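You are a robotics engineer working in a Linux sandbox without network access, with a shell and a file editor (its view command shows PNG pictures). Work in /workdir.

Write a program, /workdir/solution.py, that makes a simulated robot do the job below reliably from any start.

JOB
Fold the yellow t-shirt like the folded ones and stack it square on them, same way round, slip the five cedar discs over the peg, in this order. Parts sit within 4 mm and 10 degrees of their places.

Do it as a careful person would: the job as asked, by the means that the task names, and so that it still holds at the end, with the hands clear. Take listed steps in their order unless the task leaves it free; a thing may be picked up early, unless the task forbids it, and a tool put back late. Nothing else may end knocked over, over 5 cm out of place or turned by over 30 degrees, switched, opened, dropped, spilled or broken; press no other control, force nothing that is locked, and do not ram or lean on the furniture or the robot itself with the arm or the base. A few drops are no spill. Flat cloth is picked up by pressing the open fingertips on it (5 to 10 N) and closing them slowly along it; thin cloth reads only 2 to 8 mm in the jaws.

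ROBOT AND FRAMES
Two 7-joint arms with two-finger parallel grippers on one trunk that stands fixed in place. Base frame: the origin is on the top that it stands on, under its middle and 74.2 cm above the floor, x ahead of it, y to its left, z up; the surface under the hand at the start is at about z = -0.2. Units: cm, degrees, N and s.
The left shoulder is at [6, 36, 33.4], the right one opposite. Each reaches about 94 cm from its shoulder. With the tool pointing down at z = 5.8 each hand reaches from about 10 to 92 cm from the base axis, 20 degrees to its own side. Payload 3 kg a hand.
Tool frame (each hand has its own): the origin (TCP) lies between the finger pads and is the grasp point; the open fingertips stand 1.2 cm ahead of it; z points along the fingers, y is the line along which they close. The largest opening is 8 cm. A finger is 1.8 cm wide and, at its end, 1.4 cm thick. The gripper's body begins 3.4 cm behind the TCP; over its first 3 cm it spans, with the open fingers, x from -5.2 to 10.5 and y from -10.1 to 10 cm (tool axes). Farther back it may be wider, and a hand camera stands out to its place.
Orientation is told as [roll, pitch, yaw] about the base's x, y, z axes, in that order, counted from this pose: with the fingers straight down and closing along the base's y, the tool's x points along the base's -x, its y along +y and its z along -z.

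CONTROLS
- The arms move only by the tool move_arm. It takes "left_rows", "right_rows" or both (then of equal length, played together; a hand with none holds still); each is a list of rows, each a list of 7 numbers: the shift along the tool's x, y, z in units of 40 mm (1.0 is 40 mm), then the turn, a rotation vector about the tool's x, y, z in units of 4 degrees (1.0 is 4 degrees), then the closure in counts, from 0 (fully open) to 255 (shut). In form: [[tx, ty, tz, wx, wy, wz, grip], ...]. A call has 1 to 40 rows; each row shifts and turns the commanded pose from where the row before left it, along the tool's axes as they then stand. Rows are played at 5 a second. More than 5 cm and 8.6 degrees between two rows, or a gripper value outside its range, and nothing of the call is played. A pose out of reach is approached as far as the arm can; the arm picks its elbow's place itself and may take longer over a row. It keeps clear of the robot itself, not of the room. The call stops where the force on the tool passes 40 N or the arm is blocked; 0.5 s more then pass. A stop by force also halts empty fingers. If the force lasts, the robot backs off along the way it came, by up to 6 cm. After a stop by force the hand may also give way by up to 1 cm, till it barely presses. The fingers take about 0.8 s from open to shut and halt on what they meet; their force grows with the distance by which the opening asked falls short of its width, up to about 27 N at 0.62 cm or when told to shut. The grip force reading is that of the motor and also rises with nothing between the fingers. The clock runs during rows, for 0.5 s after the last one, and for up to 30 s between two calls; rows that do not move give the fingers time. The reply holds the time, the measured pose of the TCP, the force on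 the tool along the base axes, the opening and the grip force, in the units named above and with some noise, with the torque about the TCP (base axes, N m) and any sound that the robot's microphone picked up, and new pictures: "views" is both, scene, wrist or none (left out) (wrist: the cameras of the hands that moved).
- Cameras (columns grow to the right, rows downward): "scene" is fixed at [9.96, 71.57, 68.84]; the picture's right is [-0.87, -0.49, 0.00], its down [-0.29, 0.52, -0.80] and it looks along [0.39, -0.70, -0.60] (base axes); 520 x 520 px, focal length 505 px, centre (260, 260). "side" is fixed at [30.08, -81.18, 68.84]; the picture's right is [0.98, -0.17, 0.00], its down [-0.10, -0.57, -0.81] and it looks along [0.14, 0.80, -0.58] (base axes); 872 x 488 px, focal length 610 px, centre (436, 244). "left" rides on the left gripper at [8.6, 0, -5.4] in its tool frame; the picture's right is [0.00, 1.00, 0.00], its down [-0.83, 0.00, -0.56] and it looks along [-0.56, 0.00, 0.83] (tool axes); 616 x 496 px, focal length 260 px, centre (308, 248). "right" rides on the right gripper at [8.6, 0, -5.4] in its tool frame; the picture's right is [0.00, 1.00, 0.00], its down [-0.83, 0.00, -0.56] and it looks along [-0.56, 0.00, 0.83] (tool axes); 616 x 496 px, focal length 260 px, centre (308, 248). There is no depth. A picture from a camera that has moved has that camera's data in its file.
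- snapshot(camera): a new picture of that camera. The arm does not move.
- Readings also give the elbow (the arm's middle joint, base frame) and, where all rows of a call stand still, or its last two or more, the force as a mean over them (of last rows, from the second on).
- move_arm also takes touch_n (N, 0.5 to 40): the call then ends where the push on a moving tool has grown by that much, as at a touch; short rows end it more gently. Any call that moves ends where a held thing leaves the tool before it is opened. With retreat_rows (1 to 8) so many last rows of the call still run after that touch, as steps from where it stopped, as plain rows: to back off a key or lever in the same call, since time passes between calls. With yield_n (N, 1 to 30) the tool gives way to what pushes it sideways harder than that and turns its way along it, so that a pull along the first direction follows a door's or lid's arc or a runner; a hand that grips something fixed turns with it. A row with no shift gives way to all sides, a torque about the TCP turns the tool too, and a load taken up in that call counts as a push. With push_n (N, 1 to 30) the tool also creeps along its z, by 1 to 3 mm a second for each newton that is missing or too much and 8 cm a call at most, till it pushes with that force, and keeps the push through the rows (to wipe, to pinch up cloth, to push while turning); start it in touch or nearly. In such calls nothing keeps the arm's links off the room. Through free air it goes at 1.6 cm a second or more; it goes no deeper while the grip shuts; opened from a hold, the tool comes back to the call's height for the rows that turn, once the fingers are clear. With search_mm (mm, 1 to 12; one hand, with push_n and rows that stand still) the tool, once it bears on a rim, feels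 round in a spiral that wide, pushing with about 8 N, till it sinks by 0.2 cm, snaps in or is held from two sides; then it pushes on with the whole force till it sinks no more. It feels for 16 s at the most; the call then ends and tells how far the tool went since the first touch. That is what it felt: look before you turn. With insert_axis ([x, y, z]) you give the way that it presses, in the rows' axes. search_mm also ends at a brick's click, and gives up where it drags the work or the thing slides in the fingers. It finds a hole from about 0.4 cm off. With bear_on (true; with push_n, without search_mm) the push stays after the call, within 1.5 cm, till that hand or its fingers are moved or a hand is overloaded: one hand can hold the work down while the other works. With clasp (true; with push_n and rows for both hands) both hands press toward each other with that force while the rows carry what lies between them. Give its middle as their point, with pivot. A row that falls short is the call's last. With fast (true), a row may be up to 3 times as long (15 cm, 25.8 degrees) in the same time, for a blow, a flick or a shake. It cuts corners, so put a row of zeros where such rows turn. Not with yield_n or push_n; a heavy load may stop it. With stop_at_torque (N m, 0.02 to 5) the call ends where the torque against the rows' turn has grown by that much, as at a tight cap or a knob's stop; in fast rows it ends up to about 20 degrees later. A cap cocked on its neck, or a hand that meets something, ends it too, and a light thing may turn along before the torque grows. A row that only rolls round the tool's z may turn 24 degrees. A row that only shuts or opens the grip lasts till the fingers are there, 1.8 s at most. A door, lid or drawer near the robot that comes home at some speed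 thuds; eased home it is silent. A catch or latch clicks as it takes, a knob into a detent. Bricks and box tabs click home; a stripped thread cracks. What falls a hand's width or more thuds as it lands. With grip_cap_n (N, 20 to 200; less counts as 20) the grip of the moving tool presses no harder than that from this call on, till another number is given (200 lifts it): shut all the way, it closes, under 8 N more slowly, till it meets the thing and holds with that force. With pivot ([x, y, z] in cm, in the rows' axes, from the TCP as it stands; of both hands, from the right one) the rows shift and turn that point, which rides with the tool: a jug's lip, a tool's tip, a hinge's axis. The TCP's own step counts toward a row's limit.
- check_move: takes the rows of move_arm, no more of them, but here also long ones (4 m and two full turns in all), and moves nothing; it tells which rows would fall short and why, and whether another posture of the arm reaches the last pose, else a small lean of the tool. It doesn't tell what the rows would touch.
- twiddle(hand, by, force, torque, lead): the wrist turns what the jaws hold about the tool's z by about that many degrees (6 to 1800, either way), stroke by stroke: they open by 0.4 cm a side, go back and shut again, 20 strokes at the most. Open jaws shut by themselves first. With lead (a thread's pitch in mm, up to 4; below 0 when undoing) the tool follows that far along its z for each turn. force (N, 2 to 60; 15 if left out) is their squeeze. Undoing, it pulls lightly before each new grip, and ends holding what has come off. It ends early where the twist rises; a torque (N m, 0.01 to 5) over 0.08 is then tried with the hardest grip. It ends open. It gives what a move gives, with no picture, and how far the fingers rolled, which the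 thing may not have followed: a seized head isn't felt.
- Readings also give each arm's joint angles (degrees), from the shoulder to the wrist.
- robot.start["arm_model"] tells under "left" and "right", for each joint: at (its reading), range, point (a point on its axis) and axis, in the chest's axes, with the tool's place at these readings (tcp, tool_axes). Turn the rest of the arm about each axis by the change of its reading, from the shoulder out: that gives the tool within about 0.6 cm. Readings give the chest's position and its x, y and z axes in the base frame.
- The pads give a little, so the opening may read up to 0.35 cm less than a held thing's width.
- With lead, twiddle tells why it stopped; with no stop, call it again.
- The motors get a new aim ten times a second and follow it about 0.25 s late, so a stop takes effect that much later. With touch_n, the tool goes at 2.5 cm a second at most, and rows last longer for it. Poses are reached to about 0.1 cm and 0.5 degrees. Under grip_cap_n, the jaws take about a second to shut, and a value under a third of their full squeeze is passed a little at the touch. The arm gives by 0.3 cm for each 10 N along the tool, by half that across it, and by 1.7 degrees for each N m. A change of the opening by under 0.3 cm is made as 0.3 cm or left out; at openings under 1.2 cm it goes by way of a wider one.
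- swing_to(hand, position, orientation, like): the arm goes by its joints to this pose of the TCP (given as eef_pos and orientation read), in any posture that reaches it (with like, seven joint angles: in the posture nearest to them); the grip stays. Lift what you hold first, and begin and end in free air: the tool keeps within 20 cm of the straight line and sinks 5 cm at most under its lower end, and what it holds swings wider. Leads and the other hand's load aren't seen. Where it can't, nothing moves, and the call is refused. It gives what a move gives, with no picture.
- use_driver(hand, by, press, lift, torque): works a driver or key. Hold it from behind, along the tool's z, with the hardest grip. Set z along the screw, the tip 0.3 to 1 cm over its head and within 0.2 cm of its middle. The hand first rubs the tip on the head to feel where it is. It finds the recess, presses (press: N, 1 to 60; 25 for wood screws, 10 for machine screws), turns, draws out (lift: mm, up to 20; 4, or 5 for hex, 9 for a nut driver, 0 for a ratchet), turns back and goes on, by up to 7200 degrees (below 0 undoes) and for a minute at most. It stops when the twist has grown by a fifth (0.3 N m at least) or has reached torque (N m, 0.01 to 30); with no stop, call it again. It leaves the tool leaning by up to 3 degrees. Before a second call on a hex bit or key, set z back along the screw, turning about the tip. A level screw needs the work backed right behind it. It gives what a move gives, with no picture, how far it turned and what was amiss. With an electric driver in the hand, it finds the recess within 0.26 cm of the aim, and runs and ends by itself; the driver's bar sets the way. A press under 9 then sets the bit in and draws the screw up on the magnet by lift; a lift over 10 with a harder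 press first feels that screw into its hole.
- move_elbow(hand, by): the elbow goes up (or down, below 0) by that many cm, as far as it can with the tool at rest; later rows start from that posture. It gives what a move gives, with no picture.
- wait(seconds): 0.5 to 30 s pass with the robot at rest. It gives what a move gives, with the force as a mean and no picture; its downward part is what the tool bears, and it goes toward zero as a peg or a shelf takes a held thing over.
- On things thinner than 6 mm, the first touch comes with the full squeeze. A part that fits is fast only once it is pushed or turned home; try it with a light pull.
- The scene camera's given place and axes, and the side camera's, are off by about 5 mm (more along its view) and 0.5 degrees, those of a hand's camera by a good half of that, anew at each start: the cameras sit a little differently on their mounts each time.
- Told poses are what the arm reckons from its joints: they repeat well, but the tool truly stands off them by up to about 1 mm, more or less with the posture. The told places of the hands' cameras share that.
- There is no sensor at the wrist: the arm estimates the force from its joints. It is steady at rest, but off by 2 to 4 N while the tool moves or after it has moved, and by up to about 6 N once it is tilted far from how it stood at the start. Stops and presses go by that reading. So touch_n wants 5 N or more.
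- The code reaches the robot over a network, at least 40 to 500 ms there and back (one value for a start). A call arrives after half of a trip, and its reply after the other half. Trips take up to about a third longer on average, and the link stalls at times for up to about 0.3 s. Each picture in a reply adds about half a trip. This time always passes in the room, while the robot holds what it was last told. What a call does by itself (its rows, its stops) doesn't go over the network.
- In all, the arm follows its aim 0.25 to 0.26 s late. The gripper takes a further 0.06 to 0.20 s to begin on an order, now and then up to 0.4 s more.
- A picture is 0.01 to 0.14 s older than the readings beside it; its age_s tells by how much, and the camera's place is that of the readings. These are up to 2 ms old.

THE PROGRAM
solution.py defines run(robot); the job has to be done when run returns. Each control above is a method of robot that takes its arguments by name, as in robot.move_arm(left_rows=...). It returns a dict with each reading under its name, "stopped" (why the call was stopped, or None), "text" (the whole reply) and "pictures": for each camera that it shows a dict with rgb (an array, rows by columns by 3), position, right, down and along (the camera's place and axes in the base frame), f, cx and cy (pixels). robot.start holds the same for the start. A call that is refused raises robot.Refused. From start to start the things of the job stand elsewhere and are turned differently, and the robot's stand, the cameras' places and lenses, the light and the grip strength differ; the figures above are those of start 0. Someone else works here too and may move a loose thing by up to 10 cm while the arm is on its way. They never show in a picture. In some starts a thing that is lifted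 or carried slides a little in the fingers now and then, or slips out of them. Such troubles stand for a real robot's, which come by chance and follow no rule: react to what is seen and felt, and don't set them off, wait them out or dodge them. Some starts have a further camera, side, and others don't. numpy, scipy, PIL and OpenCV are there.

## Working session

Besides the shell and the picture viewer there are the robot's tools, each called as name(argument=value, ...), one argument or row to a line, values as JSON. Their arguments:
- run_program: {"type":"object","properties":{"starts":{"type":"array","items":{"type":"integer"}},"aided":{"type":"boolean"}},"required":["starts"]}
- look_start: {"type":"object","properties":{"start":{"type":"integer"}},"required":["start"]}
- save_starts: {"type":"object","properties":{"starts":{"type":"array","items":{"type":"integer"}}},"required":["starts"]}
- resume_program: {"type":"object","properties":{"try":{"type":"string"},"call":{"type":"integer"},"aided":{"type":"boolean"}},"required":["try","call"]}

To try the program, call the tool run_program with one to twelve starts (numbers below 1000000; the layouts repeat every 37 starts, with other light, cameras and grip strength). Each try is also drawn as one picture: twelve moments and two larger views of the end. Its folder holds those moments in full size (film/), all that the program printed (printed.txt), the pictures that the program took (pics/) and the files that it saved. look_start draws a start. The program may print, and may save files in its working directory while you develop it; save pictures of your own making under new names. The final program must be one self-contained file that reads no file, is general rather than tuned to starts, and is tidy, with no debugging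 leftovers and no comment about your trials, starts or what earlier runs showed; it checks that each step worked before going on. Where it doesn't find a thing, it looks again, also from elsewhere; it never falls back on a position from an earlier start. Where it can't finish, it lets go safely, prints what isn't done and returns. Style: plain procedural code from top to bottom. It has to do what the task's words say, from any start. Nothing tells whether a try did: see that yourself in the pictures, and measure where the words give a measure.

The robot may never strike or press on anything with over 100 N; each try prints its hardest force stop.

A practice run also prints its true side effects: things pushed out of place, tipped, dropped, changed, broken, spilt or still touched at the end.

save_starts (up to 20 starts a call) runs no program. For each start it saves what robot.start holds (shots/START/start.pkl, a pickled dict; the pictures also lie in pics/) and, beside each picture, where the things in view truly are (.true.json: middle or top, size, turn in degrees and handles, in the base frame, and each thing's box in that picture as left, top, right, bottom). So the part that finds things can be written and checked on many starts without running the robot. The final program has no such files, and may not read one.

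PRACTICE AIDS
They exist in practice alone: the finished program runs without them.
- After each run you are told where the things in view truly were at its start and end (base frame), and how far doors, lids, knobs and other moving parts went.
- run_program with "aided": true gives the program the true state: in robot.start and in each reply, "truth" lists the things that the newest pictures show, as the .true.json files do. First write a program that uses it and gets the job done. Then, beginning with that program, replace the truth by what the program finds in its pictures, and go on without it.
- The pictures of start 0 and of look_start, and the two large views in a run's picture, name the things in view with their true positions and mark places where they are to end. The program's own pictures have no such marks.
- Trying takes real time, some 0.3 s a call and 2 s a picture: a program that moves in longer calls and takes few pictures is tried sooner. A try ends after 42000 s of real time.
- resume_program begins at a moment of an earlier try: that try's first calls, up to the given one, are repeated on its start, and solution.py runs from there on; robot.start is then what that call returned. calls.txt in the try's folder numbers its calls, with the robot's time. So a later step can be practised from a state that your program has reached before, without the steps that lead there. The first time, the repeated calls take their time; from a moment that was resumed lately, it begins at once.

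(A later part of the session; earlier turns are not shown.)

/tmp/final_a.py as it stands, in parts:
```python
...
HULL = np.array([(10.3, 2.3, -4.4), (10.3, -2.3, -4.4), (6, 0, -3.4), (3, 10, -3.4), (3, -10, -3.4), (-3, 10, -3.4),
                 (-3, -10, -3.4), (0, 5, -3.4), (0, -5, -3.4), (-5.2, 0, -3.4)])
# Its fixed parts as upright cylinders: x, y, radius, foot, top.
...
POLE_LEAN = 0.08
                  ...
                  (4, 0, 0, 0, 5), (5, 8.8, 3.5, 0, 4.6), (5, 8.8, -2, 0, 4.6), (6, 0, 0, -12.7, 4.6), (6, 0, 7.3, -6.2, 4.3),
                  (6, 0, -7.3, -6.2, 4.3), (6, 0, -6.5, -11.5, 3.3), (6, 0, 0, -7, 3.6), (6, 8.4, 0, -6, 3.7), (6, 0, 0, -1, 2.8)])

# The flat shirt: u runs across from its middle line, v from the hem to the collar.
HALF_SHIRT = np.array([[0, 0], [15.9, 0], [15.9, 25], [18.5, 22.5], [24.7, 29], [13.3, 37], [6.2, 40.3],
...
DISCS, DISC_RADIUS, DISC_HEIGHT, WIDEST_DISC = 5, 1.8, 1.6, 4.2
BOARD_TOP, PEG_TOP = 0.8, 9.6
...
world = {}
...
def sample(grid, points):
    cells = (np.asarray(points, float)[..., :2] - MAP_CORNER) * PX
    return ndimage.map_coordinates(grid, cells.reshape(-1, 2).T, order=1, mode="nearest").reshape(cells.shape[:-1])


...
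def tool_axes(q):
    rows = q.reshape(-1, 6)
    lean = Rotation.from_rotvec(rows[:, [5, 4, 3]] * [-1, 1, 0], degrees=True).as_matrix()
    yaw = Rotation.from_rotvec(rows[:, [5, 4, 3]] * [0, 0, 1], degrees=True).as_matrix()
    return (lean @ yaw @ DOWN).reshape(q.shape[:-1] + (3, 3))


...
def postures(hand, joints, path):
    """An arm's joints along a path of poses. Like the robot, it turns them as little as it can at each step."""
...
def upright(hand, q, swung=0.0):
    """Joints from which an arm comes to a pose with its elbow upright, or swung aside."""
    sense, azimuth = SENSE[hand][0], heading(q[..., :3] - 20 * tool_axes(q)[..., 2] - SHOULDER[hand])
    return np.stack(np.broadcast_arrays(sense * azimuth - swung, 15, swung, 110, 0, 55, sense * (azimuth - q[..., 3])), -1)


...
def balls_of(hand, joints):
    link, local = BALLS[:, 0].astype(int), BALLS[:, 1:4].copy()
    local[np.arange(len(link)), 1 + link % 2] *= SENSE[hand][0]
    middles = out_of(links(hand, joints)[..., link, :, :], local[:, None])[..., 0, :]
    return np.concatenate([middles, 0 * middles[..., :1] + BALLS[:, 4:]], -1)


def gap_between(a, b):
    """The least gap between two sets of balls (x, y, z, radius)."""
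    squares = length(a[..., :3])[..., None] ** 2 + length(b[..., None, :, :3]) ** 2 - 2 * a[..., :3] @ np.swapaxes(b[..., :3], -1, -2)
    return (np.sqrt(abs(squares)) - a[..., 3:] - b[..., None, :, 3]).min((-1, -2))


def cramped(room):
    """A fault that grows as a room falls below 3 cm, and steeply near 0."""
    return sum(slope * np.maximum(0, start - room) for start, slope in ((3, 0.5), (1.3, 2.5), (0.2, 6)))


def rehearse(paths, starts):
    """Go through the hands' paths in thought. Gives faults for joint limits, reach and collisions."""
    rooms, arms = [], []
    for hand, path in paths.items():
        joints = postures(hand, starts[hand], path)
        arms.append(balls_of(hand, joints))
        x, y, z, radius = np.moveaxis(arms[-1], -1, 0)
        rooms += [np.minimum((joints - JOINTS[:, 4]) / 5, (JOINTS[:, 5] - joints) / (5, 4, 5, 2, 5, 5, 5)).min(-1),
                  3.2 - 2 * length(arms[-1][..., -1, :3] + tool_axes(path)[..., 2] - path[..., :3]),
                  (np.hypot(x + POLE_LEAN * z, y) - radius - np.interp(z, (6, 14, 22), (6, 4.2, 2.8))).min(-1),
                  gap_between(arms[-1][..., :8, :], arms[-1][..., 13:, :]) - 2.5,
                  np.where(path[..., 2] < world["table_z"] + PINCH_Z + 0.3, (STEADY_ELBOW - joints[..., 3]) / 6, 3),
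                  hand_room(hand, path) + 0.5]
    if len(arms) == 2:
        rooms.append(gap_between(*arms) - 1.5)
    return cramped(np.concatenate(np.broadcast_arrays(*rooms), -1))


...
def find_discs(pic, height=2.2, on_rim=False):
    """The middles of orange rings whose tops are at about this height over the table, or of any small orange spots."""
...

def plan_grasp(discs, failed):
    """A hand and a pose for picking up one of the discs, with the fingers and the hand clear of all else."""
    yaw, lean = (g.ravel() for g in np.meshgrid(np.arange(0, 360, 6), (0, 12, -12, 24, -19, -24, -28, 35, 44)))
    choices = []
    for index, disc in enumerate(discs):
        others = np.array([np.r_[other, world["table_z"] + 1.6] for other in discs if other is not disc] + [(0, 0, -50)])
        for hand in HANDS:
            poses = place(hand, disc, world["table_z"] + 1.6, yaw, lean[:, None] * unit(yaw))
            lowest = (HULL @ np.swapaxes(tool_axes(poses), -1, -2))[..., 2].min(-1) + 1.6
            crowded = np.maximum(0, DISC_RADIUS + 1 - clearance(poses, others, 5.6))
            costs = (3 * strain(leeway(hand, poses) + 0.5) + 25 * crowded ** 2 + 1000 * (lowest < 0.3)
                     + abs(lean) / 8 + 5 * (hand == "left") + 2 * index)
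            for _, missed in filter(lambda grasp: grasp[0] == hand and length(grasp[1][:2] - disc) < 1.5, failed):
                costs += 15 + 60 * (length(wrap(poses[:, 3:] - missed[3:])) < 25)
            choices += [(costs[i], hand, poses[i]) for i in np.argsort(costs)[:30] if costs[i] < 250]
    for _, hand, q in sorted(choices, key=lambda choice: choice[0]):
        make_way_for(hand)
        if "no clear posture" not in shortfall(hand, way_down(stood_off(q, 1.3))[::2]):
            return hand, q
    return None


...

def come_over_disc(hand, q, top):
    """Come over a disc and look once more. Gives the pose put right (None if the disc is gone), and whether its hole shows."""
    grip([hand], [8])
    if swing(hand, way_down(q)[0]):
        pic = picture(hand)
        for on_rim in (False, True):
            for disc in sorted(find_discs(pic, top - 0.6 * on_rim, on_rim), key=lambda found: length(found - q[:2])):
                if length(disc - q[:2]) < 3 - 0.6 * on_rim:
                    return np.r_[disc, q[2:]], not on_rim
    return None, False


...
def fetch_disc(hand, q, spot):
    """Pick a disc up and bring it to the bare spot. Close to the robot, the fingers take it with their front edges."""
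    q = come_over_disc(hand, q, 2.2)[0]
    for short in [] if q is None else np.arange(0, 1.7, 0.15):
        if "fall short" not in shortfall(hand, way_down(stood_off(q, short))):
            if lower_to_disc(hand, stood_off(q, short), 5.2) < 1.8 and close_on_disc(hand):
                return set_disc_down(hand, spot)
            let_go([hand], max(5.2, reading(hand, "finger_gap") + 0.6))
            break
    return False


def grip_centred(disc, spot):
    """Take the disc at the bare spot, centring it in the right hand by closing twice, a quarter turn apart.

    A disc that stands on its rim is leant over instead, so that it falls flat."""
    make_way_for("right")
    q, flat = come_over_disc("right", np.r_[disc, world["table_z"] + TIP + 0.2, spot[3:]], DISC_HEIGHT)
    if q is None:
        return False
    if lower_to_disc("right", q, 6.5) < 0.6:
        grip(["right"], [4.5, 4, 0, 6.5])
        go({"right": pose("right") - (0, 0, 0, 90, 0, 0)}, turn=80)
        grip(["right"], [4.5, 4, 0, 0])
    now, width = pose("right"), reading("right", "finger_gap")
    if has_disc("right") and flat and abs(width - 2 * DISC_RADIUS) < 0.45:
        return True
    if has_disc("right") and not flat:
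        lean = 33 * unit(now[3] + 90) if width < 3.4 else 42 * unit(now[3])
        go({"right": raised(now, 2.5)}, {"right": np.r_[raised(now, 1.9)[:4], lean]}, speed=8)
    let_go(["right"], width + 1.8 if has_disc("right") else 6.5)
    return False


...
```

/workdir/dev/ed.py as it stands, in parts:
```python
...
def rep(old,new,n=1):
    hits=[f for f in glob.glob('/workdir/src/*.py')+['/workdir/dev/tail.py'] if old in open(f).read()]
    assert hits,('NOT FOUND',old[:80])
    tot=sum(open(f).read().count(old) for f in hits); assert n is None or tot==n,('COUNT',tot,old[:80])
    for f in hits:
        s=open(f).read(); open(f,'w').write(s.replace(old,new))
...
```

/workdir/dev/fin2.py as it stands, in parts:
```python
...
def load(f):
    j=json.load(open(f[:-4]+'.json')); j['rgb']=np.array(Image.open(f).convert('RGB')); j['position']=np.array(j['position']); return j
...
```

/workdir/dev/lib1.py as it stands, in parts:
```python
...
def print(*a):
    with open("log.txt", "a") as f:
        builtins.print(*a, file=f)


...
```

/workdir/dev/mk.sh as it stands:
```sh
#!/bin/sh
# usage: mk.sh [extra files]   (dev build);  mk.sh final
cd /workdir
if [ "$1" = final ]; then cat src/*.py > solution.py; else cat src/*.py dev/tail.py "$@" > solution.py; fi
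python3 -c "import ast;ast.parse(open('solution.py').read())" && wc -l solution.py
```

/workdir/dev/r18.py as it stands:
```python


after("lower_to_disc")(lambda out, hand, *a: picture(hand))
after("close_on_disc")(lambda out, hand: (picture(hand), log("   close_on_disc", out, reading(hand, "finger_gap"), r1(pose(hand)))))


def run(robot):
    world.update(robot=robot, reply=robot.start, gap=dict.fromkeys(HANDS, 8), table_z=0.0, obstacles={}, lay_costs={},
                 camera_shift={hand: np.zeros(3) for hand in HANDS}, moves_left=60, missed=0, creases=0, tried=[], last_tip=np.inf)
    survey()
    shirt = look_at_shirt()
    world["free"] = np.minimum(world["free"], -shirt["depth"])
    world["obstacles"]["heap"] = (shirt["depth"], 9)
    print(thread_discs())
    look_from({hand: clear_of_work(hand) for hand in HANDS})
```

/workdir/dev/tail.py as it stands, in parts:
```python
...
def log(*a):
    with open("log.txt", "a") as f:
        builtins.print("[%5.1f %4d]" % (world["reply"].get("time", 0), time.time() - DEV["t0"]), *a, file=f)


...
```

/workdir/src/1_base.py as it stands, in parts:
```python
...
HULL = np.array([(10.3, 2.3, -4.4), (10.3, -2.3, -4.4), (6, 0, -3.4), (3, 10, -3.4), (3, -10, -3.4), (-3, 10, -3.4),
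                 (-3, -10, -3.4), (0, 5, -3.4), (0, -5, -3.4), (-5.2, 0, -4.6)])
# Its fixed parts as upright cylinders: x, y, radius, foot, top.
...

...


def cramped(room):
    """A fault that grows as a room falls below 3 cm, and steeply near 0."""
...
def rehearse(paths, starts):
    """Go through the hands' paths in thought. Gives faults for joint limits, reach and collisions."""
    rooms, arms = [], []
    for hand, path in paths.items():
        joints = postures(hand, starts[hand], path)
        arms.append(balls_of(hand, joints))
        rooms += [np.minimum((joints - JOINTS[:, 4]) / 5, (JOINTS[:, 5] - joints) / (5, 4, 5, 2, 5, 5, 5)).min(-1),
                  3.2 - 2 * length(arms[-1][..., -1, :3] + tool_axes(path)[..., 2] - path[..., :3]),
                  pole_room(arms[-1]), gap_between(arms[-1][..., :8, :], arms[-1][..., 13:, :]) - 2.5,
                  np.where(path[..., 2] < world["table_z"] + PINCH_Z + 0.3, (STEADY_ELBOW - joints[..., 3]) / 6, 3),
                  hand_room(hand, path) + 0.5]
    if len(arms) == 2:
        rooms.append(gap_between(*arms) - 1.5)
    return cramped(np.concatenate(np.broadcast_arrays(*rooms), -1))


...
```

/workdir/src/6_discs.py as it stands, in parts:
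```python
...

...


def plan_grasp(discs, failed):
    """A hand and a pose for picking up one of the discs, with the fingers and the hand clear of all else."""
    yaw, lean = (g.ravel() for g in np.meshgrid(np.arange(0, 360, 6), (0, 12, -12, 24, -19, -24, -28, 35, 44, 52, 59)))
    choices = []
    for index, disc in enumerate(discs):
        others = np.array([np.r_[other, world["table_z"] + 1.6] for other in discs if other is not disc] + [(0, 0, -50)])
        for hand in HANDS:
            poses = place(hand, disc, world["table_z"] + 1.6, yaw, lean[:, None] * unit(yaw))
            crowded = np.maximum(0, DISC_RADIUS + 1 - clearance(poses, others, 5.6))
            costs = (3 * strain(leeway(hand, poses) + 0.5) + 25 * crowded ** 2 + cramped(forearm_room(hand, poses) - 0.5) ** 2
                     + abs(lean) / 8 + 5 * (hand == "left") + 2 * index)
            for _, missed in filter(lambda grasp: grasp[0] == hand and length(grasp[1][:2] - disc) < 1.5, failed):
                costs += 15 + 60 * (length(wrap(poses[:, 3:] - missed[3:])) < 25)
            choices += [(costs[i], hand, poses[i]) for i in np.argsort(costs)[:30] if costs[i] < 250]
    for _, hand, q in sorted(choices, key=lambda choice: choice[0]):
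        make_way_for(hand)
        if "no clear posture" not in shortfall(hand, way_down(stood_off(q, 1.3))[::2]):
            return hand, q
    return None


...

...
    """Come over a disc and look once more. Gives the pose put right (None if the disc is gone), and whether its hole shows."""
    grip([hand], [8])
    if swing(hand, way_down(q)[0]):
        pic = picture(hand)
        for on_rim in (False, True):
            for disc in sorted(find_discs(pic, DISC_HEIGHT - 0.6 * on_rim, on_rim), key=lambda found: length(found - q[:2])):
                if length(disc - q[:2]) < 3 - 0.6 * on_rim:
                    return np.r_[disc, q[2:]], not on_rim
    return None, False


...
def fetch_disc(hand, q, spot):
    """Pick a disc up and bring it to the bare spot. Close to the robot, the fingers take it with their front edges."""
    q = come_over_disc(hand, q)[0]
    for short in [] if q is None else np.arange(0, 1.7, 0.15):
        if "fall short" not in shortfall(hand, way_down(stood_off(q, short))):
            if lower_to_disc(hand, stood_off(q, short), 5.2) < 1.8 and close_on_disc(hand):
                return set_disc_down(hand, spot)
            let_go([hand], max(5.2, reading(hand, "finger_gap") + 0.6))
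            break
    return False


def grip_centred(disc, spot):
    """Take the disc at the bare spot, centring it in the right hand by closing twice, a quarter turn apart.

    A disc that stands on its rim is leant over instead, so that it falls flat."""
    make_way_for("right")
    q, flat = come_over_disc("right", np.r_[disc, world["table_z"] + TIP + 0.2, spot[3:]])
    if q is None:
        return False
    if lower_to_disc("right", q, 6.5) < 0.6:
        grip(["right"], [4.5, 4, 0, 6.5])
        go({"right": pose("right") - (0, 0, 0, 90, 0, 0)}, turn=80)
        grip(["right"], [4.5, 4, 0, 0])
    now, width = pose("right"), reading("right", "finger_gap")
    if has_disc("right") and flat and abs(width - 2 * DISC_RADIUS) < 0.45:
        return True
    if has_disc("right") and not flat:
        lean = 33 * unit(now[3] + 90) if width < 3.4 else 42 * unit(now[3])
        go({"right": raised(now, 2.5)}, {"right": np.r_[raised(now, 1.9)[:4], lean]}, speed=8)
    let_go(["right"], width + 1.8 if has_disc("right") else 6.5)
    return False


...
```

```bash
cd /workdir && cat dev/ed.py && cp -r src /tmp/src_055 2>/dev/null; cat src/*.py | cmp - /tmp/final_a.py && python3 - <<'E'
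exec(open('dev/ed.py').read())
rep("(0, -5, -3.4), (-5.2, 0, -3.4)])","(0, -5, -3.4), (-5.2, 0, -4.6)])")
rep('''def cramped(room):''','''def pole_room(balls):
    x, y, z, radius = np.moveaxis(balls, -1, 0)
    return (np.hypot(x + POLE_LEAN * z, y) - radius - np.interp(z, (6, 14, 22), (6, 4.2, 2.8))).min(-1)


def cramped(room):''')
rep('''        x, y, z, radius = np.moveaxis(arms[-1], -1, 0)
''','')
rep('''                  (np.hypot(x + POLE_LEAN * z, y) - radius - np.interp(z, (6, 14, 22), (6, 4.2, 2.8))).min(-1),
                  gap_between(arms[-1][..., :8, :]''','''                  pole_room(arms[-1]), gap_between(arms[-1][..., :8, :]''')
rep('''def plan_grasp(discs, failed):''','''def forearm_room(hand, poses):
    """By how many cm poses keep the wrist and the forearm clear of the pole, the peg, the pile and the table."""
    balls = balls_of(hand, postures(hand, upright(hand, poses), poses[:, None]))[:, 0, FOREARM]
    stack = np.array([np.r_[world["peg"] - (0, 0, down), DISC_RADIUS] for down in (1, 4, 7)])
    (depth, top), height = world["obstacles"]["pile"], balls[..., 2] - world["table_z"]
    above = np.minimum(height - BOARD_TOP, np.maximum(-sample(depth, balls), height - top)) - balls[..., 3]
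    return np.min([pole_room(balls), gap_between(balls, stack), above.min(-1)], axis=0)


def plan_grasp(discs, failed):''')
rep("(0, 12, -12, 24, -19, -24, -28, 35, 44)","(0, 12, -12, 24, -19, -24, -28, 35, 44, 52, 59)")
rep('''            lowest = (HULL @ np.swapaxes(tool_axes(poses), -1, -2))[..., 2].min(-1) + 1.6
''','')
rep("25 * crowded ** 2 + 1000 * (lowest < 0.3)","25 * crowded ** 2 + cramped(forearm_room(hand, poses) - 0.5) ** 2")
rep('''(6, 8.4, 0, -6, 3.7), (6, 0, 0, -1, 2.8)])
''','''(6, 8.4, 0, -6, 3.7), (6, 0, 0, -1, 2.8)])
FOREARM = slice(11, 20)
''')
rep("def come_over_disc(hand, q, top):","def come_over_disc(hand, q):")
rep("find_discs(pic, top - 0.6 * on_rim, on_rim)","find_discs(pic, DISC_HEIGHT - 0.6 * on_rim, on_rim)")
rep("come_over_disc(hand, q, 2.2)[0]","come_over_disc(hand, q)[0]")
rep("spot[3:]], DISC_HEIGHT)","spot[3:]])")
E
cat > /tmp/t21.py <<'E'
import sys,glob,pickle,re,numpy as np
def ns(d):
    g={}; exec(''.join(open(f).read() for f in sorted(glob.glob(d+'/*.py'))),g)
    g['make_way_for']=lambda h:None; g['shortfall']=lambda h,w:''; return g
old,new=ns('/tmp/src_055'),ns('/workdir/src')
def show(g,r):
    h,q=r; l=q[4:]@new['unit'](q[3]); return '%s yaw %4d lean %3.0f lee %4.1f fore %4.1f'%(h[0],q[3],l,new['leeway'](h,q),new['forearm_room'](h,q[None])[0])
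n=0
for d in ['runs/058_start550']+sorted(glob.glob('runs/05[0-3]_start*')):
    try: w=pickle.load(open(d+'/world.pkl','rb'))
    except: continue
    for k,t in (('low',.8),('pile',8.3)): w['obstacles'][k]=(w['obstacles'][k][0],t)
    old['world'].update(w); new['world'].update(w)
    ds=[np.array(eval(m)[:2]) for m in re.findall(r"plan_grasp \('\w+', (\[.*?\])",open(d+'/log.txt').read())]
    if '058' in d: ds+=[np.array((8.7,-25.7))]
    for x in ds:
        a,b=old['plan_grasp']([x],[]),new['plan_grasp']([x],[]); n+=1
        if a[0]!=b[0] or abs(a[1]-b[1]).max()>1 or '058' in d: print(d[-3:],x,show(old,a),'->',show(new,b))
print(n)
E
python3 /tmp/t21.py
```

```text
import glob
def rep(old,new,n=1):
    hits=[f for f in glob.glob('/workdir/src/*.py')+['/workdir/dev/tail.py'] if old in open(f).read()]
    assert hits,('NOT FOUND',old[:80])
    tot=sum(open(f).read().count(old) for f in hits); assert n is None or tot==n,('COUNT',tot,old[:80])
    for f in hits:
        s=open(f).read(); open(f,'w').write(s.replace(old,new))
def fn(name,new):
    "replace a whole top-level function"
    for f in glob.glob('/workdir/src/*.py'):
        s=open(f).read(); i=s.find('\ndef %s('%name)
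        if i>=0:
            j=s.find('\n\n\n',i+1); j=len(s)-1 if j<0 else j
            open(f,'w').write(s[:i+1]+new.strip('\n')+s[j:] if new else s[:i-2]+s[j:]); return
    raise Exception('no fn '+name)
550 [12.8 -7.4] r yaw   12 lean  12 lee  2.3 fore  0.4 -> r yaw  156 lean  12 lee  1.8 fore  4.1
550 [ 14.  -12.5] r yaw  258 lean -19 lee  2.5 fore  4.0 -> r yaw  270 lean -19 lee  2.0 fore  4.5
550 [ 9.8 -0. ] r yaw  144 lean -19 lee  1.8 fore  1.4 -> r yaw  138 lean -24 lee  1.3 fore  2.9
550 [ 41.7 -30.5] r yaw   78 lean   0 lee  7.0 fore  8.8 -> r yaw    0 lean   0 lee  7.0 fore  8.8
550 [11.9  7.5] r yaw   78 lean  12 lee  2.1 fore -1.0 -> r yaw  215 lean -19 lee  3.6 fore  3.5
550 [ 43.7 -24.2] r yaw   96 lean   0 lee  9.3 fore  5.2 -> r yaw   72 lean   0 lee  7.5 fore  5.2
550 [ 10.6 -24.1] l yaw -143 lean -28 lee  0.1 fore  7.4 -> l yaw -143 lean -28 lee  0.1 fore  7.4
550 [  8.8 -24.6] l yaw -137 lean -28 lee -1.0 fore  7.4 -> l yaw -137 lean -28 lee -1.0 fore  7.4
550 [  8.7 -25.7] l yaw -144 lean -28 lee -2.1 fore  7.4 -> r yaw   84 lean  59 lee -1.9 fore  2.7
481 [27.3 20.5] r yaw  216 lean   0 lee  3.9 fore  4.8 -> r yaw    0 lean   0 lee  5.9 fore  4.8
481 [22.6 29.7] r yaw  162 lean -12 lee  3.1 fore  8.6 -> r yaw  186 lean -12 lee  2.3 fore  8.6
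482 [15.6 -8.2] r yaw   18 lean  12 lee  3.2 fore  3.1 -> r yaw   66 lean  12 lee  2.5 fore  4.5
482 [22.   6.8] r yaw  162 lean   0 lee  4.4 fore  5.3 -> r yaw    0 lean   0 lee  6.3 fore  5.3
483 [ 14.7 -10.4] r yaw   54 lean  12 lee  2.1 fore  4.5 -> r yaw   60 lean  12 lee  2.2 fore  5.0
483 [16. -2.] r yaw   36 lean   0 lee  3.3 fore  3.2 -> r yaw   42 lean   0 lee  2.4 fore  3.2
483 [11.4  5. ] r yaw  239 lean -12 lee  2.7 fore -1.9 -> r yaw  180 lean -19 lee  3.2 fore  2.5
483 [14.1 11. ] r yaw    0 lean   0 lee  2.3 fore -0.5 -> r yaw   30 lean  12 lee  1.0 fore  2.3
483 [13.7 20. ] r yaw   96 lean -12 lee  2.1 fore  2.3 -> r yaw  114 lean -12 lee  2.2 fore  4.0
484 [ 19.1 -11.3] r yaw   12 lean  12 lee  2.2 fore  7.5 -> r yaw   24 lean  12 lee  2.6 fore  7.2
484 [16.  -2.8] r yaw   36 lean   0 lee  3.0 fore  3.6 -> r yaw  210 lean   0 lee  4.0 fore  3.6
484 [16.2  5.1] r yaw  168 lean   0 lee  2.0 fore  0.2 -> r yaw    6 lean  12 lee  2.1 fore  3.5
486 [17.9  2.6] r yaw    0 lean   0 lee  2.1 fore  2.0 -> r yaw   54 lean   0 lee  3.9 fore  2.0
486 [22.9 25.5] r yaw  113 lean   0 lee  1.9 fore  4.7 -> r yaw  125 lean   0 lee  1.9 fore  4.7
486 [24.5 31.9] r yaw  162 lean -12 lee  3.1 fore  5.3 -> r yaw  168 lean -12 lee  3.0 fore  5.5
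487 [13.3  3.9] r yaw  210 lean   0 lee  2.0 fore -1.5 -> l yaw -156 lean   0 lee  3.2 fore  3.9
487 [12.8 -2.6] r yaw  168 lean   0 lee  2.4 fore  2.8 -> r yaw  162 lean   0 lee  2.4 fore  2.8
487 [13.7 10.6] r yaw  168 lean   0 lee  2.0 fore -1.1 -> r yaw    0 lean  12 lee  3.2 fore  3.6
487 [ 11.7 -15.9] r yaw   36 lean  35 lee  3.5 fore  4.3 -> r yaw   90 lean  35 lee  2.9 fore  4.3
488 [24.8 27.6] r yaw  198 lean   0 lee  2.3 fore  4.8 -> r yaw   18 lean   0 lee  2.2 fore  4.8
488 [26.8 33.4] r yaw  162 lean -12 lee  3.1 fore  3.9 -> r yaw  168 lean -12 lee  2.9 fore  4.1
489 [22.4 25. ] r yaw  174 lean   0 lee  1.7 fore  7.1 -> r yaw  114 lean   0 lee  1.7 fore  7.1
491 [ 22.1 -15.6] r yaw  198 lean -19 lee  2.9 fore  8.2 -> r yaw  204 lean -19 lee  3.1 fore  8.2
491 [27.3  8.5] r yaw    6 lean -12 lee  2.1 fore  4.8 -> r yaw    0 lean -12 lee  2.6 fore  4.9
492 [26.5 15. ] r yaw    0 lean   0 lee  5.1 fore  5.6 -> r yaw   83 lean   0 lee  4.3 fore  5.6
492 [24.2 27.9] r yaw  113 lean   0 lee  1.9 fore  6.9 -> r yaw  119 lean   0 lee  1.9 fore  6.9
493 [29.3  0.3] r yaw   18 lean   0 lee  3.4 fore  1.4 -> r yaw   36 lean -12 lee  3.7 fore  3.9
493 [16.6  1.5] r yaw  186 lean   0 lee  3.3 fore  1.4 -> r yaw  233 lean  12 lee  2.3 fore  5.2
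493 [14.2  7.9] r yaw  168 lean   0 lee  1.5 fore -1.6 -> r yaw  186 lean -12 lee  2.4 fore  2.7
493 [29.3 -2.5] r yaw   18 lean   0 lee  3.6 fore  3.4 -> r yaw   84 lean   0 lee  7.9 fore  3.4
493 [13.1 14. ] r yaw   24 lean   0 lee  1.5 fore  0.0 -> r yaw   -5 lean  12 lee  2.7 fore  3.9
495 [12.8  8. ] r yaw   77 lean  12 lee  2.7 fore -0.1 -> r yaw  174 lean -19 lee  2.2 fore  4.8
495 [13.1  2.1] r yaw  204 lean   0 lee  1.3 fore -0.8 -> l yaw -168 lean   0 lee  2.1 fore  2.3
496 [16.5 -8.2] r yaw   18 lean  12 lee  3.6 fore  3.9 -> r yaw    0 lean  12 lee  2.8 fore  4.5
496 [18.3  0.3] r yaw    0 lean   0 lee  2.7 fore  3.1 -> r yaw   30 lean   0 lee  3.2 fore  3.1
496 [13.3  7.2] r yaw  168 lean   0 lee  1.9 fore -2.3 -> r yaw  228 lean -19 lee  3.2 fore  3.8
498 [20.7 -9.2] r yaw    0 lean   0 lee  2.3 fore  8.9 -> r yaw   24 lean   0 lee  2.3 fore  8.9
498 [10.1  7.5] r yaw  234 lean -12 lee  1.9 fore -1.3 -> l yaw -114 lean  12 lee  2.4 fore  2.3
498 [13.5  1.9] r yaw  210 lean   0 lee  1.6 fore -0.4 -> r yaw  210 lean -19 lee  2.3 fore  2.7
498 [ 6.4 13.1] r yaw  222 lean -12 lee  2.0 fore  0.1 -> r yaw   12 lean  24 lee  1.7 fore  3.0
505 [ 24.7 -16.2] r yaw   12 lean  12 lee  2.0 fore  7.0 -> r yaw  210 lean -12 lee  2.4 fore  7.0
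505 [ 20.8 -13. ] r yaw   24 lean  12 lee  2.2 fore  7.6 -> r yaw  216 lean -12 lee  2.0 fore  7.6
505 [ 34.7 -33.1] r yaw    5 lean  12 lee  4.0 fore  8.6 -> r yaw   23 lean  12 lee  3.9 fore  8.6
509 [14.8 -9. ] r yaw   12 lean  12 lee  2.0 fore  2.8 -> r yaw   60 lean  12 lee  2.3 fore  4.1
509 [16.8 -1.4] r yaw   36 lean   0 lee  3.6 fore  3.1 -> r yaw   48 lean   0 lee  2.5 fore  3.1
510 [17.2 12.7] r yaw    0 lean   0 lee  3.3 fore  2.8 -> r yaw   83 lean   0 lee  3.3 fore  2.8
510 [17.3 27.2] r yaw  119 lean -24 lee  1.3 fore  5.1 -> r yaw  168 lean -24 lee  1.3 fore  5.0
519 [15.8 -8.4] r yaw   18 lean  12 lee  3.2 fore  3.3 -> r yaw  119 lean  12 lee  3.4 fore  7.8
505 [ 22.1 -13.4] r yaw   12 lean  12 lee  2.2 fore  7.1 -> r yaw   18 lean  12 lee  2.4 fore  7.0
509 [14.8 -9.1] r yaw   18 lean  12 lee  2.2 fore  2.6 -> r yaw   60 lean  12 lee  2.3 fore  4.2
509 [16.8 -1.4] r yaw   36 lean   0 lee  3.6 fore  3.1 -> r yaw  150 lean   0 lee  2.8 fore  3.1
525 [ 22.3 -16.3] r yaw  234 lean -19 lee  3.2 fore  8.2 -> r yaw  192 lean -19 lee  2.4 fore  7.9
526 [21.8 -2.8] r yaw  138 lean   0 lee  7.9 fore  6.4 -> r yaw    0 lean   0 lee  6.0 fore  6.4
526 [23.1  5.3] r yaw   24 lean   0 lee  7.4 fore  6.0 -> r yaw    0 lean   0 lee  7.4 fore  6.0
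526 [22.4 25. ] r yaw  168 lean   0 lee  1.7 fore  7.5 -> r yaw  186 lean   0 lee  1.7 fore  7.5
532 [12.9  7.7] r yaw  234 lean   0 lee  1.5 fore -2.7 -> r yaw  174 lean -19 lee  2.3 fore  4.5
532 [13.2  1.9] r yaw  204 lean   0 lee  1.5 fore -0.5 -> l yaw -162 lean   0 lee  2.8 fore  2.2
534 [17.6  9. ] r yaw    0 lean   0 lee  2.9 fore  1.7 -> r yaw   12 lean   0 lee  2.9 fore  1.7
534 [ 19.9 -21.7] r yaw   54 lean  35 lee  3.4 fore  6.3 -> r yaw   84 lean  35 lee  2.6 fore  6.6
534 [ 17.5 -14.1] r yaw  246 lean -19 lee  2.6 fore  8.2 -> r yaw  216 lean -19 lee  2.1 fore  8.1
535 [11.7 -4.7] r yaw  144 lean   0 lee  2.2 fore  4.5 -> r yaw  192 lean   0 lee  2.5 fore  4.5
535 [ 40.9 -21.1] r yaw  210 lean   0 lee  2.0 fore  6.1 -> r yaw  216 lean   0 lee  2.5 fore  6.1
535 [13.1  1.7] r yaw  162 lean -12 lee  3.6 fore -0.5 -> r yaw  168 lean -19 lee  2.3 fore  2.8
535 [14.6  8. ] r yaw  -18 lean  12 lee  2.2 fore  2.4 -> r yaw  192 lean -12 lee  1.9 fore  2.9
535 [15.9 14.4] r yaw    0 lean   0 lee  2.8 fore  2.4 -> r yaw  180 lean   0 lee  2.8 fore  2.4
542 [28.5 10.7] r yaw    0 lean   0 lee  8.4 fore  8.9 -> r yaw   24 lean   0 lee  8.4 fore  8.9
544 [16.3  4.9] r yaw  -23 lean   0 lee  2.1 fore  0.2 -> r yaw    6 lean  12 lee  2.1 fore  3.6
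544 [16.5 12.7] r yaw    0 lean   0 lee  2.7 fore  2.2 -> r yaw    6 lean   0 lee  2.7 fore  2.2
544 [13.8 20.1] r yaw  138 lean -12 lee  3.3 fore  5.6 -> r yaw  126 lean -12 lee  3.1 fore  5.2
544 [15.6 28.1] r yaw  114 lean -28 lee -0.3 fore  4.8 -> r yaw  114 lean -24 lee -0.2 fore  5.6
546 [34.8 26.5] r yaw  -24 lean -12 lee  2.0 fore  4.4 -> r yaw  -30 lean -12 lee  2.0 fore  4.4
579 [26.6 18.5] r yaw  168 lean   0 lee  2.2 fore  8.4 -> r yaw    0 lean   0 lee  7.9 fore  8.4
579 [40.7  4. ] r yaw    0 lean   0 lee  2.6 fore  1.6 -> r yaw   36 lean -12 lee  4.3 fore  4.3
202
```

```bash
cd /workdir && dev/mk.sh dev/r18.py
```

```text
1955 solution.py
```

run_program(
  starts=[550,498,532,544,487,476],
  aided=true,
)

```text
start 550: the program ran to its end; ended at 545 s after 281 calls; force stops 0; side effects: none; picture: runs/059_start550/film.png
truly, at the start (base frame, cm): yellow t-shirt middle [40.0, -60.7, 3.0], its own corners (two of the hem, then the upper outer ends) [[37.2, -62.5, 0.8], [39.8, -62.6, 0.1], [47.5, -68.0, 0.1], [35.4, -51.4, 0.1]], the middle of its top edge [44.0, -58.2, 0.1], 22% lying open; cedar disc middle [10.7, -24.1, 1.3], turned -82.0 degrees; cedar disc middle [14.1, -12.5, 1.6], turned 179.0 degrees; cedar disc middle [12.9, -7.4, 1.6], turned 88.0 degrees; cedar disc middle [10.0, -0.1, 1.4], turned 32.0 degrees; cedar disc middle [11.8, 7.4, 1.6], turned -178.0 degrees; folded green t-shirt middle [40.7, -3.6, 3.9], turned 89.0 degrees; folded blue t-shirt middle [40.8, -2.7, 1.8], turned 86.0 degrees; washing board middle [36.6, -2.9, 4.8], turned 88.0 degrees; orange towel middle [48.6, 23.5, 2.5], its own corners [[49.3, 31.5, 0.5], [38.7, 22.0, 1.4], [57.4, 18.1, 0.3], [45.5, 29.7, 5.3]], 24% lying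 open
truly, at the end (base frame, cm): yellow t-shirt middle [40.0, -60.7, 3.0], its own corners (two of the hem, then the upper outer ends) [[37.2, -62.5, 0.8], [39.8, -62.6, 0.1], [47.5, -68.0, 0.1], [35.4, -51.4, 0.1]], the middle of its top edge [44.0, -58.2, 0.1], 22% lying open; cedar disc middle [22.0, -2.3, 8.0], turned 36.0 degrees; cedar disc middle [22.1, -2.4, 3.2], turned -160.0 degrees; cedar disc middle [22.0, -2.3, 1.6], turned 124.0 degrees; cedar disc middle [22.1, -2.4, 6.4], turned 117.0 degrees; cedar disc middle [22.0, -2.4, 4.8], turned -115.0 degrees; folded green t-shirt middle [40.6, -3.5, 3.9], turned 89.0 degrees; washing board middle [36.6, -2.9, 4.8], turned 88.0 degrees; folded blue t-shirt middle [40.7, -2.7, 1.8], turned 86.0 degrees; cedar board middle [12.9, -7.4, 0.4], turned 88.0 degrees; orange towel middle [48.6, 23.5, 2.4], its own corners [[49.3, 31.5, 0.5], [38.7, 22.0, 1.4], [57.4, 18.1, 0.3], [45.5, 29.7, 5.2]], 24% lying open
True

start 498: the program ran to its end; ended at 529 s after 236 calls; force stops 1, the hardest at 40 N; side effects: none; picture: runs/059_start498/film.png
truly, at the start (base frame, cm): yellow t-shirt middle [68.1, -28.5, 2.3], its own corners (two of the hem, then the upper outer ends) [[65.7, -30.9, 0.1], [68.3, -30.4, -0.6], [77.0, -33.7, -0.6], [61.3, -20.6, -0.6]], the middle of its top edge [71.3, -25.0, -0.6], 22% lying open; cedar disc middle [20.7, -9.3, 0.9], turned 123.0 degrees; cedar disc middle [17.1, -3.7, 0.9], turned 123.0 degrees; cedar disc middle [13.6, 1.8, 0.9], turned 123.0 degrees; cedar disc middle [10.0, 7.4, 0.9], turned 123.0 degrees; cedar disc middle [6.4, 12.9, 0.9], turned 123.0 degrees; folded green t-shirt middle [34.1, 21.0, 3.2], turned 124.0 degrees
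truly, at the end (base frame, cm): yellow t-shirt middle [68.1, -28.5, 2.3], its own corners (two of the hem, then the upper outer ends) [[65.7, -30.9, 0.1], [68.3, -30.4, -0.6], [77.0, -33.7, -0.6], [61.3, -20.6, -0.6]], the middle of its top edge [71.3, -25.0, -0.6], 22% lying open; cedar disc middle [18.3, 11.5, 0.9], turned -162.0 degrees; cedar disc middle [18.2, 11.3, 2.5], turned 152.0 degrees; cedar disc middle [18.2, 11.5, 5.7], turned -162.0 degrees; cedar disc middle [18.2, 11.4, 4.1], turned -163.0 degrees; cedar disc middle [18.3, 11.4, 7.3], turned -162.0 degrees; folded green t-shirt middle [34.1, 21.0, 3.2], turned 124.0 degrees; washing board middle [30.4, 19.2, 4.1], turned 123.0 degrees; folded blue t-shirt middle [33.7, 21.8, 1.1], turned 121.0 degrees; cedar board middle [13.6, 1.8, -0.3], turned 123.0 degrees; orange towel middle [25.0, 47.7, 1.7], its own corners [[20.9, 54.6, -0.3], [17.8, 40.8, 0.7], [35.3, 48.3, -0.5], [18.9, 50.9, 4.6]], 24% lying open
True

start 532: the program ran to its end; ended at 458 s after 247 calls; force stops 0; side effects: none; picture: runs/059_start532/film.png
truly, at the start (base frame, cm): yellow t-shirt middle [23.5, -66.8, 2.2], its own corners (two of the hem, then the upper outer ends) [[20.1, -67.3, 0.0], [22.5, -68.5, -0.7], [27.6, -76.4, -0.7], [22.7, -56.5, -0.7]], the middle of its top edge [28.1, -66.0, -0.7], 21% lying open; cedar disc middle [6.8, -15.3, 0.8], turned -178.0 degrees; cedar disc middle [8.1, -9.3, 0.8], turned -166.0 degrees; cedar disc middle [11.4, -4.3, 0.8], turned 76.0 degrees; cedar disc middle [13.0, 2.1, 0.8], turned 76.0 degrees; cedar disc middle [12.7, 7.8, 0.8], turned 160.0 degrees; folded green t-shirt middle [39.4, -6.2, 3.1], turned 77.0 degrees; folded blue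 t-shirt middle [39.7, -5.4, 1.0], turned 74.0 degrees; washing board middle [35.5, -4.7, 4.0], turned 76.0 degrees; orange towel middle [52.7, 18.6, 1.7], its own corners [[55.0, 26.4, -0.3], [42.7, 19.2, 0.6], [60.2, 11.6, -0.5], [50.9, 25.3, 4.5]], 24% lying open
truly, at the end (base frame, cm): yellow t-shirt middle [23.5, -66.8, 2.2], its own corners (two of the hem, then the upper outer ends) [[20.1, -67.3, 0.0], [22.5, -68.5, -0.7], [27.6, -76.4, -0.7], [22.7, -56.5, -0.7]], the middle of its top edge [28.1, -66.0, -0.7], 21% lying open; cedar disc middle [21.6, -1.0, 2.4], turned -60.0 degrees; cedar disc middle [21.6, -1.1, 0.8], turned -95.0 degrees; cedar disc middle [21.5, -1.0, 4.0], turned 110.0 degrees; cedar disc middle [21.6, -1.0, 7.2], turned 177.0 degrees; cedar disc middle [21.6, -1.0, 5.6], turned -174.0 degrees; folded green t-shirt middle [39.5, -6.2, 3.1], turned 77.0 degrees; washing board middle [35.6, -4.7, 4.0], turned 76.0 degrees; folded blue t-shirt middle [39.8, -5.4, 1.0], turned 74.0 degrees; cedar board middle [11.4, -4.3, -0.4], turned 76.0 degrees; orange towel middle [52.7, 18.6, 1.7], its own corners [[55.0, 26.4, -0.3], [42.7, 19.2, 0.6], [60.2, 11.6, -0.5], [50.9, 25.3, 4.5]], 24% lying open
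True

start 544: the program ran to its end; ended at 588 s after 310 calls; force stops 1, the hardest at 40 N; side effects: none; picture: runs/059_start544/film.png
truly, at the start (base frame, cm): yellow t-shirt middle [39.6, -41.2, 2.3], its own corners (two of the hem, then the upper outer ends) [[36.3, -40.8, 0.1], [38.3, -42.6, -0.6], [40.8, -51.6, -0.6], [41.9, -31.1, -0.5]], the middle of its top edge [44.3, -41.8, -0.5], 21% lying open; cedar disc middle [17.2, -3.9, 0.6], turned -125.0 degrees; cedar disc middle [16.4, 4.8, 0.9], turned 115.0 degrees; cedar disc middle [16.5, 12.6, 0.9], turned 81.0 degrees; cedar disc middle [13.8, 19.8, 0.6], turned -130.0 degrees; cedar disc middle [15.7, 27.7, 0.8], turned -63.0 degrees; orange towel middle [55.6, 39.1, 1.8], its own corners [[57.2, 47.0, -0.2], [45.6, 38.8, 0.8], [63.7, 32.7, -0.4], [53.2, 45.6, 4.6]], 24% lying open; folded green t-shirt middle [44.5, 13.1, 3.2], turned 82.0 degrees; folded blue t-shirt middle [44.7, 14.0, 1.1], turned 80.0 degrees; washing board middle [40.6, 14.3, 4.1], turned 81.0 degrees
truly, at the end (base frame, cm): yellow t-shirt middle [39.6, -41.2, 2.3], its own corners (two of the hem, then the upper outer ends) [[36.3, -40.8, 0.1], [38.3, -42.6, -0.6], [40.8, -51.6, -0.6], [41.9, -31.1, -0.5]], the middle of its top edge [44.3, -41.8, -0.5], 21% lying open; cedar disc middle [26.4, 16.7, 0.9], turned -51.0 degrees; cedar disc middle [26.3, 16.7, 2.5], turned -177.0 degrees; cedar disc middle [26.3, 16.7, 4.1], turned 149.0 degrees; cedar disc middle [26.3, 16.6, 5.7], turned -67.0 degrees; cedar disc middle [26.3, 16.6, 7.3], turned 10.0 degrees; folded green t-shirt middle [44.5, 13.2, 3.2], turned 82.0 degrees; washing board middle [40.6, 14.3, 4.1], turned 81.0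 degrees; folded blue t-shirt middle [44.8, 14.0, 1.1], turned 79.0 degrees; cedar board middle [16.5, 12.6, -0.3], turned 81.0 degrees; orange towel middle [55.6, 39.1, 1.8], its own corners [[57.2, 47.0, -0.2], [45.6, 38.8, 0.8], [63.7, 32.7, -0.4], [53.2, 45.6, 4.6]], 24% lying open
True

start 487: the program ran to its end; ended at 475 s after 265 calls; force stops 0; side effects: none; picture: runs/059_start487/film.png
truly, at the start (base frame, cm): yellow t-shirt middle [35.0, -57.4, 2.7], its own corners (two of the hem, then the upper outer ends) [[31.6, -57.5, 0.4], [33.9, -58.9, -0.3], [37.9, -67.4, -0.3], [35.6, -47.1, -0.2]], the middle of its top edge [39.7, -57.1, -0.2], 22% lying open; cedar disc middle [11.7, -15.9, 1.2], turned 86.0 degrees; cedar disc middle [12.2, -9.3, 1.2], turned 86.0 degrees; cedar disc middle [12.7, -2.7, 1.2], turned 86.0 degrees; cedar disc middle [13.2, 3.9, 1.2], turned 86.0 degrees; cedar disc middle [13.6, 10.5, 1.2], turned 86.0 degrees; folded green t-shirt middle [40.7, 0.0, 3.5], turned 87.0 degrees; folded blue t-shirt middle [40.9, 0.8, 1.4], turned 85.0 degrees; washing board middle [36.7, 0.8, 4.4], turned 86.0 degrees; orange towel middle [49.5, 26.8, 2.1], its own corners [[50.4, 34.8, 0.1], [39.6, 25.6, 1.1], [58.1, 21.2, -0.1], [46.5, 33.1, 5.0]], 24% lying open
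truly, at the end (base frame, cm): yellow t-shirt middle [35.0, -57.4, 2.7], its own corners (two of the hem, then the upper outer ends) [[31.6, -57.5, 0.4], [33.9, -58.9, -0.3], [37.9, -67.4, -0.3], [35.6, -47.1, -0.2]], the middle of its top edge [39.7, -57.1, -0.2], 22% lying open; cedar disc middle [22.3, 1.8, 2.8], turned 172.0 degrees; cedar disc middle [22.2, 1.9, 1.2], turned 160.0 degrees; cedar disc middle [22.2, 1.9, 4.4], turned 130.0 degrees; cedar disc middle [22.3, 1.8, 7.6], turned -171.0 degrees; cedar disc middle [22.2, 1.8, 6.0], turned 177.0 degrees; folded green t-shirt middle [40.7, 0.0, 3.5], turned 87.0 degrees; washing board middle [36.7, 0.8, 4.4], turned 86.0 degrees; folded blue t-shirt middle [40.9, 0.8, 1.4], turned 85.0 degrees; cedar board middle [12.7, -2.7, 0.0], turned 86.0 degrees; orange towel middle [49.5, 26.8, 2.1], its own corners [[50.4, 34.8, 0.1], [39.6, 25.6, 1.1], [58.1, 21.2, -0.1], [46.5, 33.1, 5.0]], 24% lying open
True

start 476: the program ran to its end; ended at 569 s after 265 calls; force stops 0; side effects: none; picture: runs/059_start476/film.png
truly, at the start (base frame, cm): yellow t-shirt middle [55.2, -56.3, 2.1], its own corners (two of the hem, then the upper outer ends) [[52.3, -58.1, -0.1], [55.0, -58.2, -0.8], [62.7, -63.6, -0.8], [50.6, -47.1, -0.8]], the middle of its top edge [59.2, -53.8, -0.8], 22% lying open; cedar disc middle [25.8, -19.7, 0.4], turned -82.0 degrees; cedar disc middle [29.3, -8.1, 0.7], turned 179.0 degrees; cedar disc middle [28.1, -3.0, 0.7], turned 88.0 degrees; cedar disc middle [25.1, 4.3, 0.5], turned 32.0 degrees; cedar disc middle [27.0, 11.8, 0.7], turned -178.0 degrees; folded green t-shirt middle [55.9, 0.8, 3.0], turned 89.0 degrees; folded blue t-shirt middle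 [56.0, 1.7, 0.9], turned 86.0 degrees; washing board middle [51.8, 1.5, 3.9], turned 88.0 degrees; orange towel middle [63.8, 27.9, 1.6], its own corners [[64.5, 35.9, -0.4], [53.9, 26.4, 0.5], [72.6, 22.5, -0.6], [60.7, 34.1, 4.4]], 24% lying open; cedar board middle [28.1, -3.0, -0.5], turned 88.0 degrees
truly, at the end (base frame, cm): yellow t-shirt middle [55.2, -56.3, 2.1], its own corners (two of the hem, then the upper outer ends) [[52.3, -58.1, -0.1], [55.0, -58.2, -0.8], [62.7, -63.6, -0.8], [50.6, -47.1, -0.8]], the middle of its top edge [59.2, -53.8, -0.8], 22% lying open; cedar disc middle [37.4, 2.1, 7.1], turned -39.0 degrees; cedar disc middle [37.3, 2.1, 0.7], turned -99.0 degrees; cedar disc middle [37.3, 2.0, 2.3], turned 166.0 degrees; cedar disc middle [37.4, 2.0, 3.9], turned 108.0 degrees; cedar disc middle [37.4, 2.1, 5.5], turned 113.0 degrees; folded green t-shirt middle [55.9, 0.8, 3.0], turned 89.0 degrees; washing board middle [51.8, 1.5, 3.9], turned 88.0 degrees; folded blue t-shirt middle [56.0, 1.6, 0.9], turned 86.0 degrees; cedar board middle [28.1, -3.0, -0.5], turned 88.0 degrees; orange towel middle [63.8, 27.9, 1.6], its own corners [[64.5, 35.9, -0.4], [53.9, 26.4, 0.5], [72.6, 22.5, -0.6], [60.7, 34.1, 4.4]], 24% lying open
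True
```

```bash
cd /workdir && for d in runs/059_start*; do echo == $d; grep -E "plan_grasp|fetch_disc False|leant|FAILED|thread_discs|close_on_disc False|REFUSED" $d/log.txt | cut -c13-100; done
```

```text
== runs/059_start476
 plan_grasp ('right', [29.2, -8.3, 0.7, 138.0, -0.0, 0.0], 3.0)  
 plan_grasp ('right', [28.0, -3.2, 0.7, 0.0, 0.0, 0.0], 6.9)  
 plan_grasp ('right', [24.9, 4.3, 0.7, 0.0, 0.0, 0.0], 8.4)  
 plan_grasp ('right', [26.9, 11.8, 0.7, 0.0, 0.0, 0.0], 8.4)  
    GO FAILED {'right': ([37.3, 2.0, 11.1, 95.5, 0.0, 0.0], [40.3, -12.3, 13.1, 52.7, 0.
 plan_grasp ('right', [42.2, -17.1, 0.7, 198.0, -0.0, -0.0], 2.8) 1 right hand would fal
 plan_grasp ('right', [25.8, -19.9, 0.7, 228.0, 12.7, 14.1], 3.2) 1 right hand would fal
    thread_discs True [7.99, 7.99]
== runs/059_start487
 plan_grasp ('right', [12.2, -9.3, 1.2, 120.0, -6.0, 10.4], 1.8)  
 plan_grasp ('right', [11.7, -16.0, 1.2, 90.0, 0.0, 35.0], 2.9)  
 plan_grasp ('right', [31.5, -19.0, 1.2, 90.0, 0.0, 0.0], 2.1)  
 plan_grasp ('right', [12.8, -2.7, 1.2, 144.0, -9.7, 7.1], 1.2)  
 plan_grasp ('right', [13.7, 10.5, 1.2, 72.0, 3.7, 11.4], 2.5)  
 plan_grasp ('left', [13.3, 3.9, 1.2, -150.0, -0.0, -0.0], 2.6) 1 left hand would fall s
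    thread_discs True [5.58, 8.0]
== runs/059_start498
 plan_grasp ('right', [20.6, -9.2, 0.9, 0.0, 0.0, 0.0], 2.2)  
 plan_grasp ('right', [17.1, -3.6, 0.9, 258.0, -0.0, -0.0], 2.5) 1 right hand would fall
 plan_grasp ('left', [10.1, 7.5, 0.9, -114.0, -4.9, -11.0], 2.4) 1 left hand would fall 
 plan_grasp ('right', [13.5, 1.9, 0.9, 216.0, 15.4, 11.2], 1.5) 1 right hand would fall 
 plan_grasp ('right', [6.5, 13.0, 0.9, 198.0, 18.1, 5.9], 1.5)  
    thread_discs True [5.64, 7.97]
== runs/059_start532
 plan_grasp ('right', [8.2, -9.2, 0.8, 108.0, -3.7, 11.4], 1.7)  
 plan_grasp ('right', [6.9, -15.3, 0.8, 30.0, 30.3, 17.5], 1.5)  
 plan_grasp ('right', [11.5, -4.3, 0.8, 138.0, -8.9, 8.0], 1.5) 1 right hand would fall 
 plan_grasp ('right', [12.8, 7.7, 0.8, 246.0, 7.7, 17.4], 1.9) 1 right hand would fall s
 plan_grasp ('left', [13.2, 2.0, 0.8, -156.0, -0.0, -0.0], 2.0) 1 left hand would fall s
    thread_discs True [5.64, 7.96]
== runs/059_start544
 plan_grasp ('right', [17.4, -3.9, 1.0, 18.0, 0.0, 0.0], 2.9)  
 plan_grasp ('right', [16.4, 4.9, 1.0, 174.0, 11.9, -1.3], 4.9) 1 right hand would fall 
 plan_grasp ('right', [16.5, 12.7, 1.0, 0.0, 0.0, 0.0], 2.7)  
 plan_grasp ('right', [13.7, 20.0, 1.0, 120.0, 6.0, -10.4], 3.1)  
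 plan_grasp ('right', [15.5, 28.0, 1.0, 168.0, 27.4, -5.8], -0.3) 1 right hand would fal
    fetch_disc False [7.99, 7.96]
 plan_grasp ('right', [15.5, 28.0, 1.0, 114.0, 11.4, -25.6], -0.3) 13 right hand would f
 plan_grasp ('right', [38.3, -13.5, 1.0, 0.0, 0.0, 0.0], 10.3)  
    thread_discs True [7.99, 7.97]
== runs/059_start550
 plan_grasp ('right', [12.8, -7.3, 1.6, 150.0, -10.4, 6.0], 2.1)  
 plan_grasp ('right', [14.1, -12.5, 1.6, 264.0, 2.0, 18.9], 2.5) 1 right hand would fall
 plan_grasp ('right', [11.9, 7.5, 1.6, 216.0, 15.4, 11.2], 3.6) 1 right hand would fall 
 plan_grasp ('right', [9.9, -0.1, 1.6, 144.0, 15.4, -11.2], 1.9)  
 plan_grasp ('right', [32.5, -34.1, 1.6, 186.0, 11.9, 1.3], 1.8) 1 right hand would fall
 plan_grasp ('left', [10.7, -24.1, 1.6, -144.0, 22.7, 16.5], 0.2) 1 left hand would fall
    thread_discs True [5.64, 7.99]
```

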